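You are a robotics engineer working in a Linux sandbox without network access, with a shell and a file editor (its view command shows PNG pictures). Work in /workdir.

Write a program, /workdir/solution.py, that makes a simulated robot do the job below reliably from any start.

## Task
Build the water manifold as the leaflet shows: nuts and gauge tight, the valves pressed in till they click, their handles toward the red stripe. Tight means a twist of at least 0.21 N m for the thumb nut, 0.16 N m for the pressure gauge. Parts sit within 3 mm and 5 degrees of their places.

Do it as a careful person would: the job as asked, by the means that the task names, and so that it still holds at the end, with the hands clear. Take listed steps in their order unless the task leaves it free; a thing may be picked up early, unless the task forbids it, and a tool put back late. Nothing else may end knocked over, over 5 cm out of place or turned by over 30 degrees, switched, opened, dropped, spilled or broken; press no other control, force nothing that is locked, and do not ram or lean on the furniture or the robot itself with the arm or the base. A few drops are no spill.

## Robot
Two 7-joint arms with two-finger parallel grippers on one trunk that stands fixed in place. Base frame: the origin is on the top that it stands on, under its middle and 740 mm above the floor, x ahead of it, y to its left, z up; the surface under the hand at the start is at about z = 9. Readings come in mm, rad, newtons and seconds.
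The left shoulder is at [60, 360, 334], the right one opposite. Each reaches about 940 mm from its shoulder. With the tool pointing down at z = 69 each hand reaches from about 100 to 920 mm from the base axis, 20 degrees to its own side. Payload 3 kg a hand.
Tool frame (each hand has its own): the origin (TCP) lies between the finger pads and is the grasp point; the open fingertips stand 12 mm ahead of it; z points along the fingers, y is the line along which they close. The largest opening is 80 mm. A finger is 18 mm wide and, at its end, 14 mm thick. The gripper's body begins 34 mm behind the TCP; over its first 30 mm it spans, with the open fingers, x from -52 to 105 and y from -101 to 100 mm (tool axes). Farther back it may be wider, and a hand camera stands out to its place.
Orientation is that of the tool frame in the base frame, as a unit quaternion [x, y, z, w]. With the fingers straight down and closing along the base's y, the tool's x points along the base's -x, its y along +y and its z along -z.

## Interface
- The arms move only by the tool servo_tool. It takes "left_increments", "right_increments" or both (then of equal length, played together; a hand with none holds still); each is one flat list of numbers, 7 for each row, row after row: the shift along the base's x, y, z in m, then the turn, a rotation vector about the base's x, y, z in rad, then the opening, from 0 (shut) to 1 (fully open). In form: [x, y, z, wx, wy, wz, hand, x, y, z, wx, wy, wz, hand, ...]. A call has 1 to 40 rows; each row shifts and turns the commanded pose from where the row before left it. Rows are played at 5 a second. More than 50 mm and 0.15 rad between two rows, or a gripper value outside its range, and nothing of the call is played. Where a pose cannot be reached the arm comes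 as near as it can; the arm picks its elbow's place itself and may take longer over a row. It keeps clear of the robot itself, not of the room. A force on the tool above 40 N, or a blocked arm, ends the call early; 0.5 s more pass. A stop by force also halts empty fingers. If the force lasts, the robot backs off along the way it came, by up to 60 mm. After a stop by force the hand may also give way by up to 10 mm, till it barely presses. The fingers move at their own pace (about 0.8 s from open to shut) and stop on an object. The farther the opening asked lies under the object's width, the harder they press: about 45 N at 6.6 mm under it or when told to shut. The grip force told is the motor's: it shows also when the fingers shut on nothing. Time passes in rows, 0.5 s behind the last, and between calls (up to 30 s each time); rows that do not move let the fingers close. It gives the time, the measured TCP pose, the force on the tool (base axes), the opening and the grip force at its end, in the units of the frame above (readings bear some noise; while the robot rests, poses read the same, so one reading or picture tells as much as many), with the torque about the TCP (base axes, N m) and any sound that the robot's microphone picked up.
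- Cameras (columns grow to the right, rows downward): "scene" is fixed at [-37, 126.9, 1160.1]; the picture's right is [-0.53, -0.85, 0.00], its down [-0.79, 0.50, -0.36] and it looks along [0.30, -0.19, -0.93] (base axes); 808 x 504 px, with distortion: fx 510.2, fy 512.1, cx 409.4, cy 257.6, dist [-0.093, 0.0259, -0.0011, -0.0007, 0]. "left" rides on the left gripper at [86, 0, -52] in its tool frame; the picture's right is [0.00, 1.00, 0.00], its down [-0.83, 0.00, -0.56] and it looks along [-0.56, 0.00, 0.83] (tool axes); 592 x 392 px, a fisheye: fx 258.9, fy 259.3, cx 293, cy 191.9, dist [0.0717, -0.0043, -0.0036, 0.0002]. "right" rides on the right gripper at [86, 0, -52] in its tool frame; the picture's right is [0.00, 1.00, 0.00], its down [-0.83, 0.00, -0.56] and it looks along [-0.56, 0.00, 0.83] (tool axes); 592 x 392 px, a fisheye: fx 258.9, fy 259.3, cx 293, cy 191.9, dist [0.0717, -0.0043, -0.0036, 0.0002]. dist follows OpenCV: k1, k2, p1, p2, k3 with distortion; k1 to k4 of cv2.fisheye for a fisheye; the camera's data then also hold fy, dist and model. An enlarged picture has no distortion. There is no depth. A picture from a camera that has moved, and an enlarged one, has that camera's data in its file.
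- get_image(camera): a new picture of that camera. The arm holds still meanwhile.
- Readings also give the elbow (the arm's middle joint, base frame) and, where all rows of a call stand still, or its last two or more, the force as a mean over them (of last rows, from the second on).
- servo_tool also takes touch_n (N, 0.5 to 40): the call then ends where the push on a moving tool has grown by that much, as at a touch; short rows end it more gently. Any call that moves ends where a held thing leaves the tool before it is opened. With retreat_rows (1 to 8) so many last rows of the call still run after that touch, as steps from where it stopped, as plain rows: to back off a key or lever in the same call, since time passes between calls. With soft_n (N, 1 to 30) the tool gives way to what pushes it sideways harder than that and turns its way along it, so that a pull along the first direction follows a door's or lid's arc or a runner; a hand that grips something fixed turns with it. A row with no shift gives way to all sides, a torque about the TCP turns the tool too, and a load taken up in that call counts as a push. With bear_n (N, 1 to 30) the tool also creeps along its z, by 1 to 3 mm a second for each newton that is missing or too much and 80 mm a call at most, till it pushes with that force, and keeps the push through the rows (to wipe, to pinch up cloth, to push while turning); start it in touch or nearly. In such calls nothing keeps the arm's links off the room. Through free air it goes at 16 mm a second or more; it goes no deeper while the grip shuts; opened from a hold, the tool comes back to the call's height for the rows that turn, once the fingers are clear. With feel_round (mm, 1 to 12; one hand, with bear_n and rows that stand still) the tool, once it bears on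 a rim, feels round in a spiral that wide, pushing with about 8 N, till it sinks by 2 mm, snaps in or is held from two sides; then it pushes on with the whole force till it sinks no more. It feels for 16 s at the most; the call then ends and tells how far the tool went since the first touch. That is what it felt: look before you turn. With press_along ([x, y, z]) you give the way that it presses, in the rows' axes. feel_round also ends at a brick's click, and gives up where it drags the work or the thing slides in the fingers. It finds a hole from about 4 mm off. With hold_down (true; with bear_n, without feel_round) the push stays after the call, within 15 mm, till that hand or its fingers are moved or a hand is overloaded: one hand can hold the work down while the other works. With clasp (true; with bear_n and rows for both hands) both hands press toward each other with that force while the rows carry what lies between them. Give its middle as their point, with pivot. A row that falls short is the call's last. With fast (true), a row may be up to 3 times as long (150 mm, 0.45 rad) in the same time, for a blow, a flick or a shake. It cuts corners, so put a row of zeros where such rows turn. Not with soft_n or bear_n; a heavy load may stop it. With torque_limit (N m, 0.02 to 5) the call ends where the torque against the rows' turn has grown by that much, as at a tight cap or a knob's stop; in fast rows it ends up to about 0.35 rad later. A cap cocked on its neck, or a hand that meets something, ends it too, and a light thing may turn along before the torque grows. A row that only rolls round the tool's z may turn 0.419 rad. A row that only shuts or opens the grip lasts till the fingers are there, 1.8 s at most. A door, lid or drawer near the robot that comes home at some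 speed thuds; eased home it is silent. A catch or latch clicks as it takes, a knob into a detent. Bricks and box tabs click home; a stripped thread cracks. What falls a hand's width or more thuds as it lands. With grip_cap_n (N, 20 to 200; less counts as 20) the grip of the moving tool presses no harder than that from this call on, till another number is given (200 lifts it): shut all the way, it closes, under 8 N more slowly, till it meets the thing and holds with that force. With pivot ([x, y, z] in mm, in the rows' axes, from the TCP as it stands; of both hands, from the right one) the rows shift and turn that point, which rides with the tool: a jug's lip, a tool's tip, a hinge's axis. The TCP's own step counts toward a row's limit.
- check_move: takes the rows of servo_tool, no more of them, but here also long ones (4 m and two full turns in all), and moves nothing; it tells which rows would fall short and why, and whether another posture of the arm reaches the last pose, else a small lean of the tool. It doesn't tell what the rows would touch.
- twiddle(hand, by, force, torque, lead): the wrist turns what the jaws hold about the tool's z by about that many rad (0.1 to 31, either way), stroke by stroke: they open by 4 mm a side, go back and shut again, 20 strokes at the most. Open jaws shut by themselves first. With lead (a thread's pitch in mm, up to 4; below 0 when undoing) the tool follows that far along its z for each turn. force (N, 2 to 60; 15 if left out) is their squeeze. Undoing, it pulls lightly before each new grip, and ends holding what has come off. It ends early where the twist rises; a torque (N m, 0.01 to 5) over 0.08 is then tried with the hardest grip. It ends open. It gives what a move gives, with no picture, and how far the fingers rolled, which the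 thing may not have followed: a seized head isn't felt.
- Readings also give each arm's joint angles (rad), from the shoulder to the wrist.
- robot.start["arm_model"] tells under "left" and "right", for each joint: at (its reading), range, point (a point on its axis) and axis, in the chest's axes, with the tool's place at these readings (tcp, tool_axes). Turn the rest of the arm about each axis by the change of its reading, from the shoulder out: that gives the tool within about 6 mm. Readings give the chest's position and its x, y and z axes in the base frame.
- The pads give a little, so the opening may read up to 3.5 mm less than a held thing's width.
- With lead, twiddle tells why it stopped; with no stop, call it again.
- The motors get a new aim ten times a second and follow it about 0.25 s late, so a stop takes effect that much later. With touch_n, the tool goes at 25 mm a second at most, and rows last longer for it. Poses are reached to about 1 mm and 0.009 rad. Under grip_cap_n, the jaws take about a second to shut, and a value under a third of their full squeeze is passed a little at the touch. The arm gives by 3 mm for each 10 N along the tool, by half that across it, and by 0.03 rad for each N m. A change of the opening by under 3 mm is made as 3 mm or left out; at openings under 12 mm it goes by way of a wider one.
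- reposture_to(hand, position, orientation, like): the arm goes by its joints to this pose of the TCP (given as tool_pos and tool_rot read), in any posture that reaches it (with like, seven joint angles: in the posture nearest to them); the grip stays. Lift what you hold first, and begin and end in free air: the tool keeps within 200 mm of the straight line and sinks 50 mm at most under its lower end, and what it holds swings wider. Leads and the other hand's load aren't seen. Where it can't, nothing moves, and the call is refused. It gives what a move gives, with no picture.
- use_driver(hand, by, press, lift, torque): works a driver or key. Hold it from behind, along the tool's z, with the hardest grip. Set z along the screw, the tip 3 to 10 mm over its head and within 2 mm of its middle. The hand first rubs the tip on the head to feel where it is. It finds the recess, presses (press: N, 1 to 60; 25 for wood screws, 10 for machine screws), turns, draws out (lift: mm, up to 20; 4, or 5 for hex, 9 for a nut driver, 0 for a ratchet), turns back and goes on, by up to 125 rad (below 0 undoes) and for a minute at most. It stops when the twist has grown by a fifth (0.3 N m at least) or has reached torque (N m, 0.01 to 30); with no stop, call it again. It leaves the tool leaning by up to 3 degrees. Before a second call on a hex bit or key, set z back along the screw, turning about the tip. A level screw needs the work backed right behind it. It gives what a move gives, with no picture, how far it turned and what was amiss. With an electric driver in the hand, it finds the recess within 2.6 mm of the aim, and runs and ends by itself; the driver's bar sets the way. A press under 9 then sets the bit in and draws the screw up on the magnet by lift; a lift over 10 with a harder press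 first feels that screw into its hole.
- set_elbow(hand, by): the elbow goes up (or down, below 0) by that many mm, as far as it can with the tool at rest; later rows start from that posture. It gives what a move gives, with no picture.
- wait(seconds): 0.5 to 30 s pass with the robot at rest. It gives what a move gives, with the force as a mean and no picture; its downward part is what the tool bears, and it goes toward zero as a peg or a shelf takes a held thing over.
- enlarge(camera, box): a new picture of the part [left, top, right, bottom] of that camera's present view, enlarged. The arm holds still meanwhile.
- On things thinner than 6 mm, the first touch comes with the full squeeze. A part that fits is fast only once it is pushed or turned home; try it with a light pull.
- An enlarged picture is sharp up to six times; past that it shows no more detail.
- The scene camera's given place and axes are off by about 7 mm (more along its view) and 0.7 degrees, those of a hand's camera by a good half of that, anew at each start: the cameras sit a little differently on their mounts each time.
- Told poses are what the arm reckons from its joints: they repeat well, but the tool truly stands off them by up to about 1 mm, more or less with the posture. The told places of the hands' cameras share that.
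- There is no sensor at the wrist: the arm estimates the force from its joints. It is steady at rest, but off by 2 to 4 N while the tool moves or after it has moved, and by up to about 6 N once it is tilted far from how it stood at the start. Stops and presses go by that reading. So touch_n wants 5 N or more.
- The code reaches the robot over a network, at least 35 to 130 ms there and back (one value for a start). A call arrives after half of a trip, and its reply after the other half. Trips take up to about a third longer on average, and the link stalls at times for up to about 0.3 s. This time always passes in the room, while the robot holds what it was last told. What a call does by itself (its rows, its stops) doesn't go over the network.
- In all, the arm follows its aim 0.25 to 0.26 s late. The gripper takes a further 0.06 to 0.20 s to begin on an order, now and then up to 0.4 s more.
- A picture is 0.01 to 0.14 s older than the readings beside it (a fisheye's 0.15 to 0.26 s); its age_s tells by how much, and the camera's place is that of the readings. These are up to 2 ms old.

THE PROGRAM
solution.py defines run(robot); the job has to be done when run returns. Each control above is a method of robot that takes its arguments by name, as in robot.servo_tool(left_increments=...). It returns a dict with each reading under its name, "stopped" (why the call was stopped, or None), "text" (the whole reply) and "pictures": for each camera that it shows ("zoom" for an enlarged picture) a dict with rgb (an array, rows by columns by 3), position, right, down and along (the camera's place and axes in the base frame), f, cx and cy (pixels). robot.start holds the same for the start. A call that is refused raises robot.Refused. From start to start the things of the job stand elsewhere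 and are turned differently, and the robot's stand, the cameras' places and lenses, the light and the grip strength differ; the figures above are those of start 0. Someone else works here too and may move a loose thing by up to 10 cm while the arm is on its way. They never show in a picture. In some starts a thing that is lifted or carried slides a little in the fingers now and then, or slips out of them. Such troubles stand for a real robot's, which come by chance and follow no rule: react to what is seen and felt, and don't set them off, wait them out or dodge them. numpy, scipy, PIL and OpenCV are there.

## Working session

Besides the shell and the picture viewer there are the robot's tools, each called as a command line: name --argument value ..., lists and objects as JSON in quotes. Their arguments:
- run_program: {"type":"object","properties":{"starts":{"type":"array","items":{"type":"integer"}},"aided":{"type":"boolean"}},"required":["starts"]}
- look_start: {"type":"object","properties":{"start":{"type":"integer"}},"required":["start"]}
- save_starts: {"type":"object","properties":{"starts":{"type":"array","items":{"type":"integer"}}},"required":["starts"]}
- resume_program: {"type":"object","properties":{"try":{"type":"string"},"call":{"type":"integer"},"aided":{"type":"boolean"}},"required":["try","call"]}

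Start 0 reads:
time_s: 0.0
left_tool_pos: [641.6, 121.4, 301.5]
left_tool_rot: [0.0, 1.0, 0.0, 0.0]
left_contact_force: [0.0, 0.0, 0.0]
left_torque: [0.0, 0.0, 0.0]
left_finger_gap: 80.0
left_gripper_force: 0.1
left_joint angles: [0.258, 0.271, 0.143, 1.794, -0.044, 1.08, 0.417]
left_elbow: [215.0, 307.0, 617.1]
right_tool_pos: [412.0, -313.5, 375.2]
right_tool_rot: [0.0, 1.0, 0.0, 0.0]
right_contact_force: [0.0, 0.0, 0.0]
right_torque: [0.0, 0.0, 0.0]
right_finger_gap: 80.0
right_gripper_force: 0.1
right_joint angles: [0.04, -0.641, 0.079, 2.56, 0.049, 1.22, 0.086]
right_elbow: [-62.9, -358.9, 637.1]
chest position: [-0.1, -0.1, 334.0]
chest axes: [[1.0, 0.0, 0.0], [0.0, 1.0, 0.0], [0.0, 0.0, 1.0]]
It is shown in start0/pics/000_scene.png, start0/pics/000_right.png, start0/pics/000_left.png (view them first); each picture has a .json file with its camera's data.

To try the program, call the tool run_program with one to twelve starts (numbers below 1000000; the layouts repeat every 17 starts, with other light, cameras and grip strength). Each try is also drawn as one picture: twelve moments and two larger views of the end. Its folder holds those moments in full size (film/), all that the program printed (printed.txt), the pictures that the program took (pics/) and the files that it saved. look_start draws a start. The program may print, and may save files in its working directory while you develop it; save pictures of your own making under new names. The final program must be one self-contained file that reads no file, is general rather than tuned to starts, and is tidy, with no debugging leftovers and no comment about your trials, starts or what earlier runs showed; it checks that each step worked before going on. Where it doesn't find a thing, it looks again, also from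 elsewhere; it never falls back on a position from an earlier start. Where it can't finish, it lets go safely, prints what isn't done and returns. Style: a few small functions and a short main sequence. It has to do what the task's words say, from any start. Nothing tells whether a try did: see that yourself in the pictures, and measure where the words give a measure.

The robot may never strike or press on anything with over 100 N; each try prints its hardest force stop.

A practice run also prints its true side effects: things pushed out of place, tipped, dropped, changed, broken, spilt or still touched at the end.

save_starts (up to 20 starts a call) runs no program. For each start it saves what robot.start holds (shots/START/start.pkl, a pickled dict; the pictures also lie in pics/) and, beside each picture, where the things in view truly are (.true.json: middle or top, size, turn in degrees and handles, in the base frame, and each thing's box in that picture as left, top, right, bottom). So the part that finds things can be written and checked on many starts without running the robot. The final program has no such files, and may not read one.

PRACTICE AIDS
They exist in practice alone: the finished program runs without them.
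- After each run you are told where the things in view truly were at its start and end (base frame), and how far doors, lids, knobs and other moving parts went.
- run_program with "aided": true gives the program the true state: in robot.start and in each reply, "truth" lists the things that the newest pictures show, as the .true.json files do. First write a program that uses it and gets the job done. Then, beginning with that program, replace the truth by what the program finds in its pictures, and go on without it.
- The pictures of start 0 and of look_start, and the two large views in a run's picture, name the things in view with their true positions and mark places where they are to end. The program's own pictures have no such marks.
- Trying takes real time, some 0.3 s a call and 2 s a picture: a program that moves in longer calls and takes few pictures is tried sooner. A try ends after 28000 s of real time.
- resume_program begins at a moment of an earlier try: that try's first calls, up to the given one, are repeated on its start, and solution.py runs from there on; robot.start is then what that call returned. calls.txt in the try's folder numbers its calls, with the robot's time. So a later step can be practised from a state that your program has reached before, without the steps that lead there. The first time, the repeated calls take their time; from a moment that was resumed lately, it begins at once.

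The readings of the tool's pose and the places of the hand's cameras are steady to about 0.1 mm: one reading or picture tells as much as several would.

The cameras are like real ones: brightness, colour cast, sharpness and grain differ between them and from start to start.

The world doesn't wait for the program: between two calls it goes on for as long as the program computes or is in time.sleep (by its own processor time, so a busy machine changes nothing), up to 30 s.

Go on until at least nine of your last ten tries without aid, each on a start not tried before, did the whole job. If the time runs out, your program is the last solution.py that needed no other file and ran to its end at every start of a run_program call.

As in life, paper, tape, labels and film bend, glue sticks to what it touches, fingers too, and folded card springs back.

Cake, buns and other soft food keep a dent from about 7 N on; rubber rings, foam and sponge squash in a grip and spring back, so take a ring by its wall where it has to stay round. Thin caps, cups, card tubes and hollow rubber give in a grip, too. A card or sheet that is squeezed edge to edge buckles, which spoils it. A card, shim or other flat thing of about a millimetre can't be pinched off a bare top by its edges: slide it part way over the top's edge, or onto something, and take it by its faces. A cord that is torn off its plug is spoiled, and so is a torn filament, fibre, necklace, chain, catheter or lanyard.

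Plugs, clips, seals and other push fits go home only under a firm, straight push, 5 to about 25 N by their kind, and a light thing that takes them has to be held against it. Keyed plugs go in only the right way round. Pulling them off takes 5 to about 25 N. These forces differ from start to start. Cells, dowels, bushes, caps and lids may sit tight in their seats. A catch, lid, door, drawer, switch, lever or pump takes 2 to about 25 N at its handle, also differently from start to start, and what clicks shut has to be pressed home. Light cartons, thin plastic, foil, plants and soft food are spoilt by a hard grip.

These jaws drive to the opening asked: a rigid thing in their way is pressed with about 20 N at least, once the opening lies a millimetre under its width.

```bash
cd /workdir; ls -laR . | head -50; cat start0/pics/*.json; nproc; python3 -c "import cv2, scipy, numpy; print(cv2.__version__, scipy.__version__, numpy.__version__)"
```

```text
.:
total 16
drwxr-xr-x  4 agent agent 4096 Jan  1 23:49 .
drwxr-xr-x 22 root  root  4096 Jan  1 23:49 ..
drwxr-xr-x  2 agent agent 4096 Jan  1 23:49 pics
drwxr-xr-x  3 agent agent 4096 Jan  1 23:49 start0

./pics:
total 8
drwxr-xr-x 2 agent agent 4096 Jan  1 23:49 .
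drwxr-xr-x 4 agent agent 4096 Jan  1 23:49 ..

./start0:
total 12
drwxr-xr-x 3 agent agent 4096 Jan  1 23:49 .
drwxr-xr-x 4 agent agent 4096 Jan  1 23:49 ..
drwxr-xr-x 2 agent agent 4096 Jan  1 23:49 pics

./start0/pics:
total 1220
drwxr-xr-x 2 agent agent   4096 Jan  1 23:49 .
drwxr-xr-x 3 agent agent   4096 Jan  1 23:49 ..
-rw-r--r-- 1 agent agent    270 Jan  1  1970 000_left.json
-rw-r--r-- 1 agent agent 295199 Jan  1  1970 000_left.png
-rw-r--r-- 1 agent agent    271 Jan  1  1970 000_right.json
-rw-r--r-- 1 agent agent 327548 Jan  1  1970 000_right.png
-rw-r--r-- 1 agent agent    275 Jan  1  1970 000_scene.json
-rw-r--r-- 1 agent agent 601176 Jan  1  1970 000_scene.png
{"position": [556.0, 122.0, 354.2], "right": [0.0013, 1.0, 0.0001], "down": [0.8265, -0.0011, 0.5629], "along": [0.5629, -0.0008, -0.8265], "f": 258.9, "cx": 293.0, "cy": 191.9, "fy": 259.3, "dist": [0.0717, -0.0043, -0.0036, 0.0002], "model": "fisheye", "age_s": 0.199}{"position": [326.3, -313.4, 427.2], "right": [0.0011, 1.0, 0.0006], "down": [0.8266, -0.0012, 0.5628], "along": [0.5628, -0.0001, -0.8266], "f": 258.9, "cx": 293.0, "cy": 191.9, "fy": 259.3, "dist": [0.0717, -0.0043, -0.0036, 0.0002], "model": "fisheye", "age_s": 0.223}{"position": [-37.0, 126.9, 1160.1], "right": [-0.5338, -0.8456, 0.0], "down": [-0.7888, 0.4979, -0.3604], "along": [0.3047, -0.1924, -0.9328], "f": 510.2, "cx": 409.4, "cy": 257.6, "fy": 512.1, "dist": [-0.093, 0.0259, -0.0011, -0.0007, 0], "model": "radial", "age_s": 0.12}2
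4.12.0 1.16.1 2.3.5
```

View /workdir/start0/pics/000_scene.png

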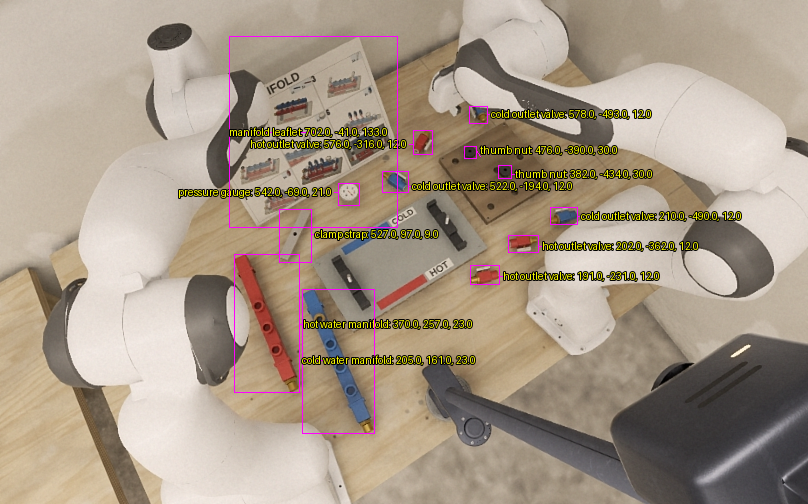

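View /workdir/start0/pics/000_right.png

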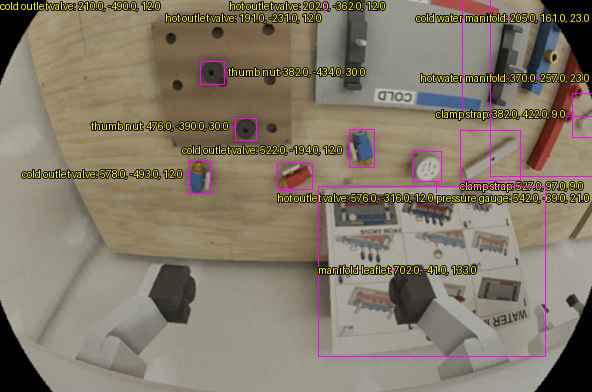

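View /workdir/start0/pics/000_left.png

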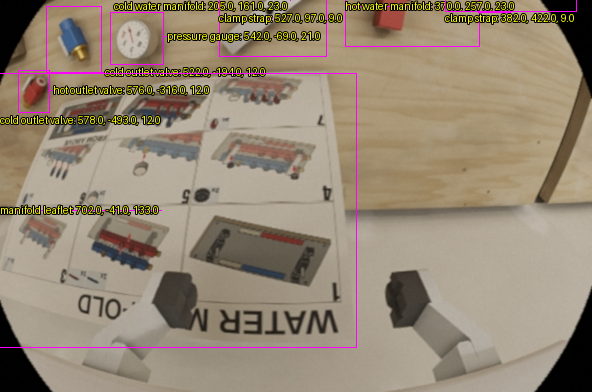

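save_starts --starts '[0,1,2,3,4,5,6,7,8,9,10,11,12,13,14,15,16]'

```text
shots/0: start.pkl, pics/000_scene.true.json, pics/000_right.true.json, pics/000_left.true.json
shots/1: start.pkl, pics/000_scene.true.json, pics/000_right.true.json, pics/000_left.true.json
shots/2: start.pkl, pics/000_scene.true.json, pics/000_right.true.json, pics/000_left.true.json
shots/3: start.pkl, pics/000_scene.true.json, pics/000_right.true.json, pics/000_left.true.json
shots/4: start.pkl, pics/000_scene.true.json, pics/000_right.true.json, pics/000_left.true.json
shots/5: start.pkl, pics/000_scene.true.json, pics/000_right.true.json, pics/000_left.true.json
shots/6: start.pkl, pics/000_scene.true.json, pics/000_right.true.json, pics/000_left.true.json
shots/7: start.pkl, pics/000_scene.true.json, pics/000_right.true.json, pics/000_left.true.json
shots/8: start.pkl, pics/000_scene.true.json, pics/000_right.true.json, pics/000_left.true.json
shots/9: start.pkl, pics/000_scene.true.json, pics/000_right.true.json, pics/000_left.true.json
shots/10: start.pkl, pics/000_scene.true.json, pics/000_right.true.json, pics/000_left.true.json
shots/11: start.pkl, pics/000_scene.true.json, pics/000_right.true.json, pics/000_left.true.json
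shots/12: start.pkl, pics/000_scene.true.json, pics/000_right.true.json, pics/000_left.true.json
shots/13: start.pkl, pics/000_scene.true.json, pics/000_right.true.json, pics/000_left.true.json
shots/14: start.pkl, pics/000_scene.true.json, pics/000_right.true.json, pics/000_left.true.json
shots/15: start.pkl, pics/000_scene.true.json, pics/000_right.true.json, pics/000_left.true.json
shots/16: start.pkl, pics/000_scene.true.json, pics/000_right.true.json, pics/000_left.true.json
```

```bash
cd /workdir; cat > solution.py <<'EOF'
import numpy as np
def run(robot):
    print({k:v for k,v in robot.start.items() if k not in ('pictures',)})
    r=robot.enlarge(camera='scene', box=[230,30,410,230])
    print(r['text'])
    print({k:(v if k!='rgb' else v.shape) for k,v in r['pictures']['zoom'].items()})
    r=robot.enlarge(camera='left', box=[0,70,360,350])
    print(r['text'])
    print({k:(v if k!='rgb' else v.shape) for k,v in r['pictures']['zoom'].items()})
    r=robot.enlarge(camera='right', box=[310,180,550,360])
    print(r['text'])
    r=robot.enlarge(camera='scene', box=[300,180,500,330])
    print(r['text'])
EOF
```

```text
(no output)
```

run_program --starts '[0]' --aided true

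```text
start 0: the program ran to its end; ended at 0 s after 4 calls; force stops 0; side effects: none; picture: runs/002_start0/film.png
truly, at the start (base frame, mm): hot water manifold middle [370.0, 257.0, 23.0], turned -6.0 degrees; cold water manifold middle [205.0, 161.0, 23.0], turned -7.0 degrees; clamp strap middle [382.0, 422.0, 9.0], turned -145.0 degrees; clamp strap middle [527.0, 97.0, 9.0], turned 37.0 degrees; hot outlet valve middle [202.0, -362.0, 12.0], turned 67.0 degrees; hot outlet valve middle [191.0, -231.0, 12.0], turned -109.0 degrees; hot outlet valve middle [576.0, -316.0, 12.0], turned 119.0 degrees; cold outlet valve middle [210.0, -490.0, 12.0], turned -107.0 degrees; cold outlet valve middle [522.0, -194.0, 12.0], turned -159.0 degrees; cold outlet valve middle [578.0, -493.0, 12.0], turned -16.0 degrees; thumb nut middle [476.0, -390.0, 30.0], turned -97.0 degrees; thumb nut middle [382.0, -434.0, 30.0], turned -70.0 degrees; pressure gauge middle [542.0, -69.0, 21.0], turned -37.0 degrees; manifold leaflet middle [702.0, -41.0, 133.0], turned -89.0 degrees
truly, at the end (base frame, mm): hot water manifold middle [370.0, 257.0, 23.0], turned -6.0 degrees; cold water manifold middle [205.0, 161.0, 23.0], turned -7.0 degrees; clamp strap middle [382.0, 422.0, 9.0], turned -145.0 degrees; clamp strap middle [527.0, 97.0, 9.0], turned 37.0 degrees; hot outlet valve middle [202.0, -362.0, 12.0], turned 67.0 degrees; hot outlet valve middle [191.0, -231.0, 12.0], turned -109.0 degrees; hot outlet valve middle [576.0, -316.0, 12.0], turned 119.0 degrees; cold outlet valve middle [210.0, -490.0, 12.0], turned -107.0 degrees; cold outlet valve middle [522.0, -194.0, 12.0], turned -159.0 degrees; cold outlet valve middle [578.0, -493.0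, 12.0], turned -16.0 degrees; thumb nut middle [476.0, -390.0, 30.0], turned -97.0 degrees; thumb nut middle [382.0, -434.0, 30.0], turned -70.0 degrees; pressure gauge middle [542.0, -69.0, 21.0], turned -37.0 degrees; manifold leaflet middle [702.0, -41.0, 133.0], turned -89.0 degrees
21.0], 'size': [50.0, 50.0, 42.0], 'yaw': -37.0, 'tilt': 0, 'foot_top_z': [0.0, 42.0]}, {'name': 'manifold leaflet', 'centre': [702.0, -41.0, 133.0], 'size': [420.0, 193.0, 265.0], 'yaw': -89.0, 'tilt': 0, 'foot_top_z': [0.0, 265.0]}], 'arm_model': {'left': {'at': [0.25866, 0.27035, 0.14329, 1.79455, -0.04311, 1.07966, 0.41713], 'range': [[-2.86234, 2.86234], [-1.72788, 1.72788], [-2.86234, 2.86234], [0.10472, 3.03687], [-2.86234, 2.86234], [-0.57596, 3.12414], [-3.64774, 2.07694]], 'point': [[60.0, 360.0, 0.0], [60.0, 360.0, 0.0], [141.6, 338.4, 304.6], [214.6, 306.9, 282.8], [561.2, 157.2, 174.4], [561.2, 157.2, 174.4], [641.7, 121.6, 67.4]], 'axis': [[0.0, 0.0, -1.0], [0.2557, 0.9668, 0.0], [-0.2582, 0.0683, -0.9637], [0.3861, 0.9217, -0.0381], [-0.8063, 0.3573, 0.4715], [0.4051, 0.9143, -0.0002], [-0.0001, 0.0002, 1.0]], 'slides': [False, False, False, False, False, False, False], 'tcp': [641.7, 121.5, -32.6], 'tool_axes': [[-1.0, -0.0001, -0.0001], [-0.0001, 1.0, -0.0002], [0.0001, -0.0002, -1.0]]}, 'right': {'at': [0.04049, -0.63966, 0.07767, 2.56022, 0.04939, 1.21999, 0.08552], 'range': [[-2.86234, 2.86234], [-1.72788, 1.72788], [-2.86234, 2.86234], [0.10472, 3.03687], [-2.86234, 2.86234], [-0.57596, 3.12414], [-3.64774, 2.07694]], 'point': [[60.0, -360.0, 0.0], [60.0, -360.0, 0.0], [-128.5, -367.6, 253.6], [-62.8, -358.6, 302.7], [324.3, -321.1, 248.0], [324.3, -321.1, 248.0], [412.0, -313.6, 141.0]], 'axis': [[0.0, 0.0, 1.0], [-0.0406, 0.9992, 0.0], [-0.5965, -0.0242, 0.8023], [-0.1027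, 0.9936, -0.0464], [0.9356, 0.0806, -0.3437], [-0.0859, 0.9963, 0.0], [-0.0001, 0.0, -1.0]], 'slides': [False, False, False, False, False, False, False], 'tcp': [412.0, -313.6, 41.0], 'tool_axes': [[-1.0, -0.0004, 0.0001], [-0.0004, 1.0, 0.0], [-0.0001, 0.0, -1.0]]}}}
2.47 times; it has an f, cx and cy of its own
{'position': array([ -37. ,  126.9, 1160.1]), 'right': array([-0.5338, -0.8456,  0.    ]), 'down': array([-0.7888,  0.4979, -0.3604]), 'along': array([ 0.3047, -0.1924, -0.9328]), 'f': 1258.7, 'cx': 630.3, 'cy': 574.3, 'age_s': 0.11, 'rgb': (507, 808, 3)}
0.53 times; it has an f, cx and cy of its own
{'position': array([556. , 122. , 354.3]), 'right': array([ 9.e-04,  1.e+00, -1.e-04]), 'down': array([ 8.266e-01, -7.000e-04,  5.628e-01]), 'along': array([ 5.628e-01, -7.000e-04, -8.266e-01]), 'f': 138.0, 'cx': 295.8, 'cy': 295.8, 'age_s': 0.199, 'rgb': (592, 592, 3)}
1.44 times; it has an f, cx and cy of its own
3.37 times; it has an f, cx and cy of its own
```

```bash
cd /workdir; ls -R runs | head -50; cat runs/002_start0/calls.txt; cat runs/002_start0/printed.txt | head -c 9000; echo; cat shots/0/pics/000_scene.true.json
```

```text
runs:
002_start0

runs/002_start0:
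calls.txt
film
film.png
pics
printed.txt
solution.py

runs/002_start0/film:
00_0s.png
01_0s.png
02_0s.png
03_0s.png
04_0s.png
05_0s.png
06_0s.png
07_0s.png
08_0s.png
09_0s.png
10_0s.png
11_0s.png

runs/002_start0/pics:
000_left.json
000_left.png
000_right.json
000_right.png
000_scene.json
000_scene.png
001_zoom.json
001_zoom.png
002_zoom.json
002_zoom.png
003_zoom.json
003_zoom.png
004_zoom.json
004_zoom.png
1 0.1 s enlarge
2 0.2 s enlarge
3 0.3 s enlarge
4 0.4 s enlarge
{'stopped': None, 'text': 'time_s: 0.0\nleft_tool_pos: [641.6, 121.4, 301.5]\nleft_tool_rot: [0.0, 1.0, 0.0, 0.0]\nleft_contact_force: [0.0, 0.0, 0.0]\nleft_torque: [0.0, 0.0, 0.0]\nleft_finger_gap: 80.0\nleft_gripper_force: 0.1\nleft_joint angles: [0.258, 0.271, 0.143, 1.794, -0.044, 1.08, 0.417]\nleft_elbow: [215.0, 307.0, 617.1]\nright_tool_pos: [412.0, -313.5, 375.2]\nright_tool_rot: [0.0, 1.0, 0.0, 0.0]\nright_contact_force: [0.0, 0.0, 0.0]\nright_torque: [0.0, 0.0, 0.0]\nright_finger_gap: 80.0\nright_gripper_force: 0.1\nright_joint angles: [0.04, -0.641, 0.079, 2.56, 0.049, 1.22, 0.086]\nright_elbow: [-62.9, -358.9, 637.1]\nchest position: [-0.1, -0.1, 334.0]\nchest axes: [[1.0, 0.0, 0.0], [0.0, 1.0, 0.0], [0.0, 0.0, 1.0]]', 'time_s': 0.0, 'left_tool_pos': [641.6, 121.4, 301.5], 'left_tool_rot': [0.0, 1.0, 0.0, 0.0], 'left_contact_force': [0.0, 0.0, 0.0], 'left_torque': [0.0, 0.0, 0.0], 'left_finger_gap': 80.0, 'left_gripper_force': 0.1, 'left_joint angles': [0.258, 0.271, 0.143, 1.794, -0.044, 1.08, 0.417], 'left_elbow': [215.0, 307.0, 617.1], 'right_tool_pos': [412.0, -313.5, 375.2], 'right_tool_rot': [0.0, 1.0, 0.0, 0.0], 'right_contact_force': [0.0, 0.0, 0.0], 'right_torque': [0.0, 0.0, 0.0], 'right_finger_gap': 80.0, 'right_gripper_force': 0.1, 'right_joint angles': [0.04, -0.641, 0.079, 2.56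, 0.049, 1.22, 0.086], 'right_elbow': [-62.9, -358.9, 637.1], 'chest position': [-0.1, -0.1, 334.0], 'chest axes': [[1.0, 0.0, 0.0], [0.0, 1.0, 0.0], [0.0, 0.0, 1.0]], 'truth': [{'name': 'hot water manifold', 'centre': [370.0, 257.0, 23.0], 'size': [346.0, 38.0, 46.0], 'yaw': -6.0, 'tilt': 0, 'foot_top_z': [0.0, 46.0]}, {'name': 'cold water manifold', 'centre': [205.0, 161.0, 23.0], 'size': [346.0, 38.0, 46.0], 'yaw': -7.0, 'tilt': 0, 'foot_top_z': [0.0, 46.0]}, {'name': 'clamp strap', 'centre': [382.0, 422.0, 9.0], 'size': [24.0, 136.0, 17.0], 'yaw': -145.0, 'tilt': 0, 'foot_top_z': [0.0, 17.0]}, {'name': 'clamp strap', 'centre': [527.0, 97.0, 9.0], 'size': [24.0, 136.0, 17.0], 'yaw': 37.0, 'tilt': 0, 'foot_top_z': [0.0, 17.0]}, {'name': 'hot outlet valve', 'centre': [202.0, -362.0, 12.0], 'size': [25.0, 37.0, 67.0], 'yaw': 67.0, 'tilt': 91, 'foot_top_z': [-1.0, 25.0]}, {'name': 'hot outlet valve', 'centre': [191.0, -231.0, 12.0], 'size': [25.0, 37.0, 67.0], 'yaw': -109.0, 'tilt': 91, 'foot_top_z': [-1.0, 25.0]}, {'name': 'hot outlet valve', 'centre': [576.0, -316.0, 12.0], 'size': [25.0, 37.0, 67.0], 'yaw': 119.0, 'tilt': 91, 'foot_top_z': [-1.0, 25.0]}, {'name': 'cold outlet valve', 'centre': [210.0, -490.0, 12.0], 'size': [25.0, 37.0, 67.0], 'yaw': -107.0, 'tilt': 91, 'foot_top_z': [-1.0, 25.0]}, {'name': 'cold outlet valve', 'centre': [522.0, -194.0, 12.0], 'size': [25.0, 37.0, 67.0], 'yaw': -159.0, 'tilt': 91, 'foot_top_z': [-1.0, 25.0]}, {'name': 'cold outlet valve', 'centre': [578.0, -493.0, 12.0], 'size': [25.0, 37.0, 67.0], 'yaw': -16.0, 'tilt': 91, 'foot_top_z': [-1.0, 25.0]}, {'name': 'thumb nut', 'centre': [476.0, -390.0, 30.0], 'size': [32.0, 32.0, 19.0], 'yaw': -97.0, 'tilt': 0, 'foot_top_z': [20.0, 39.0]}, {'name': 'thumb nut', 'centre': [382.0, -434.0, 30.0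], 'size': [32.0, 32.0, 19.0], 'yaw': -70.0, 'tilt': 0, 'foot_top_z': [20.0, 39.0]}, {'name': 'pressure gauge', 'centre': [542.0, -69.0, 21.0], 'size': [50.0, 50.0, 42.0], 'yaw': -37.0, 'tilt': 0, 'foot_top_z': [0.0, 42.0]}, {'name': 'manifold leaflet', 'centre': [702.0, -41.0, 133.0], 'size': [420.0, 193.0, 265.0], 'yaw': -89.0, 'tilt': 0, 'foot_top_z': [0.0, 265.0]}], 'arm_model': {'left': {'at': [0.25866, 0.27035, 0.14329, 1.79455, -0.04311, 1.07966, 0.41713], 'range': [[-2.86234, 2.86234], [-1.72788, 1.72788], [-2.86234, 2.86234], [0.10472, 3.03687], [-2.86234, 2.86234], [-0.57596, 3.12414], [-3.64774, 2.07694]], 'point': [[60.0, 360.0, 0.0], [60.0, 360.0, 0.0], [141.6, 338.4, 304.6], [214.6, 306.9, 282.8], [561.2, 157.2, 174.4], [561.2, 157.2, 174.4], [641.7, 121.6, 67.4]], 'axis': [[0.0, 0.0, -1.0], [0.2557, 0.9668, 0.0], [-0.2582, 0.0683, -0.9637], [0.3861, 0.9217, -0.0381], [-0.8063, 0.3573, 0.4715], [0.4051, 0.9143, -0.0002], [-0.0001, 0.0002, 1.0]], 'slides': [False, False, False, False, False, False, False], 'tcp': [641.7, 121.5, -32.6], 'tool_axes': [[-1.0, -0.0001, -0.0001], [-0.0001, 1.0, -0.0002], [0.0001, -0.0002, -1.0]]}, 'right': {'at': [0.04049, -0.63966, 0.07767, 2.56022, 0.04939, 1.21999, 0.08552], 'range': [[-2.86234, 2.86234], [-1.72788, 1.72788], [-2.86234, 2.86234], [0.10472, 3.03687], [-2.86234, 2.86234], [-0.57596, 3.12414], [-3.64774, 2.07694]], 'point': [[60.0, -360.0, 0.0], [60.0, -360.0, 0.0], [-128.5, -367.6, 253.6], [-62.8, -358.6, 302.7], [324.3, -321.1, 248.0], [324.3, -321.1, 248.0], [412.0, -313.6, 141.0]], 'axis': [[0.0, 0.0, 1.0], [-0.0406, 0.9992, 0.0], [-0.5965, -0.0242, 0.8023], [-0.1027, 0.9936, -0.0464], [0.9356, 0.0806, -0.3437], [-0.0859, 0.9963, 0.0], [-0.0001, 0.0, -1.0]], 'slides': [False, False, False, False, False, False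, False], 'tcp': [412.0, -313.6, 41.0], 'tool_axes': [[-1.0, -0.0004, 0.0001], [-0.0004, 1.0, 0.0], [-0.0001, 0.0, -1.0]]}}}
2.47 times; it has an f, cx and cy of its own
{'position': array([ -37. ,  126.9, 1160.1]), 'right': array([-0.5338, -0.8456,  0.    ]), 'down': array([-0.7888,  0.4979, -0.3604]), 'along': array([ 0.3047, -0.1924, -0.9328]), 'f': 1258.7, 'cx': 630.3, 'cy': 574.3, 'age_s': 0.11, 'rgb': (507, 808, 3)}
0.53 times; it has an f, cx and cy of its own
{'position': array([556. , 122. , 354.3]), 'right': array([ 9.e-04,  1.e+00, -1.e-04]), 'down': array([ 8.266e-01, -7.000e-04,  5.628e-01]), 'along': array([ 5.628e-01, -7.000e-04, -8.266e-01]), 'f': 138.0, 'cx': 295.8, 'cy': 295.8, 'age_s': 0.199, 'rgb': (592, 592, 3)}
1.44 times; it has an f, cx and cy of its own
3.37 times; it has an f, cx and cy of its own

{"time_s": 0.0, "things": [{"name": "hot water manifold", "centre": [370.0, 257.0, 23.0], "size": [346.0, 38.0, 46.0], "yaw": -6.0, "tilt": 0, "foot_top_z": [0.0, 46.0], "box": [234, 254, 299, 392]}, {"name": "cold water manifold", "centre": [205.0, 161.0, 23.0], "size": [346.0, 38.0, 46.0], "yaw": -7.0, "tilt": 0, "foot_top_z": [0.0, 46.0], "box": [302, 289, 374, 433]}, {"name": "clamp strap", "centre": [382.0, 422.0, 9.0], "size": [24.0, 136.0, 17.0], "yaw": -145.0, "tilt": 0, "foot_top_z": [0.0, 17.0]}, {"name": "clamp strap", "centre": [527.0, 97.0, 9.0], "size": [24.0, 136.0, 17.0], "yaw": 37.0, "tilt": 0, "foot_top_z": [0.0, 17.0], "box": [279, 209, 311, 262]}, {"name": "hot outlet valve", "centre": [202.0, -362.0, 12.0], "size": [25.0, 37.0, 67.0], "yaw": 67.0, "tilt": 91, "foot_top_z": [-1.0, 25.0], "box": [508, 235, 538, 252]}, {"name": "hot outlet valve", "centre": [191.0, -231.0, 12.0], "size": [25.0, 37.0, 67.0], "yaw": -109.0, "tilt": 91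, "foot_top_z": [-1.0, 25.0], "box": [470, 265, 499, 284]}, {"name": "hot outlet valve", "centre": [576.0, -316.0, 12.0], "size": [25.0, 37.0, 67.0], "yaw": 119.0, "tilt": 91, "foot_top_z": [-1.0, 25.0], "box": [413, 130, 432, 154]}, {"name": "cold outlet valve", "centre": [210.0, -490.0, 12.0], "size": [25.0, 37.0, 67.0], "yaw": -107.0, "tilt": 91, "foot_top_z": [-1.0, 25.0], "box": [550, 207, 577, 224]}, {"name": "cold outlet valve", "centre": [522.0, -194.0, 12.0], "size": [25.0, 37.0, 67.0], "yaw": -159.0, "tilt": 91, "foot_top_z": [-1.0, 25.0], "box": [382, 171, 408, 192]}, {"name": "cold outlet valve", "centre": [578.0, -493.0, 12.0], "size": [25.0, 37.0, 67.0], "yaw": -16.0, "tilt": 91, "foot_top_z": [-1.0, 25.0], "box": [469, 106, 487, 123]}, {"name": "thumb nut", "centre": [476.0, -390.0, 30.0], "size": [32.0, 32.0, 19.0], "yaw": -97.0, "tilt": 0, "foot_top_z": [20.0, 39.0], "box": [464, 146, 476, 158]}, {"name": "thumb nut", "centre": [382.0, -434.0, 30.0], "size": [32.0, 32.0, 19.0], "yaw": -70.0, "tilt": 0, "foot_top_z": [20.0, 39.0], "box": [498, 165, 511, 178]}, {"name": "pressure gauge", "centre": [542.0, -69.0, 21.0], "size": [50.0, 50.0, 42.0], "yaw": -37.0, "tilt": 0, "foot_top_z": [0.0, 42.0], "box": [338, 183, 359, 205]}, {"name": "manifold leaflet", "centre": [702.0, -41.0, 133.0], "size": [420.0, 193.0, 265.0], "yaw": -89.0, "tilt": 0, "foot_top_z": [0.0, 265.0], "box": [229, 36, 397, 227]}]}
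```

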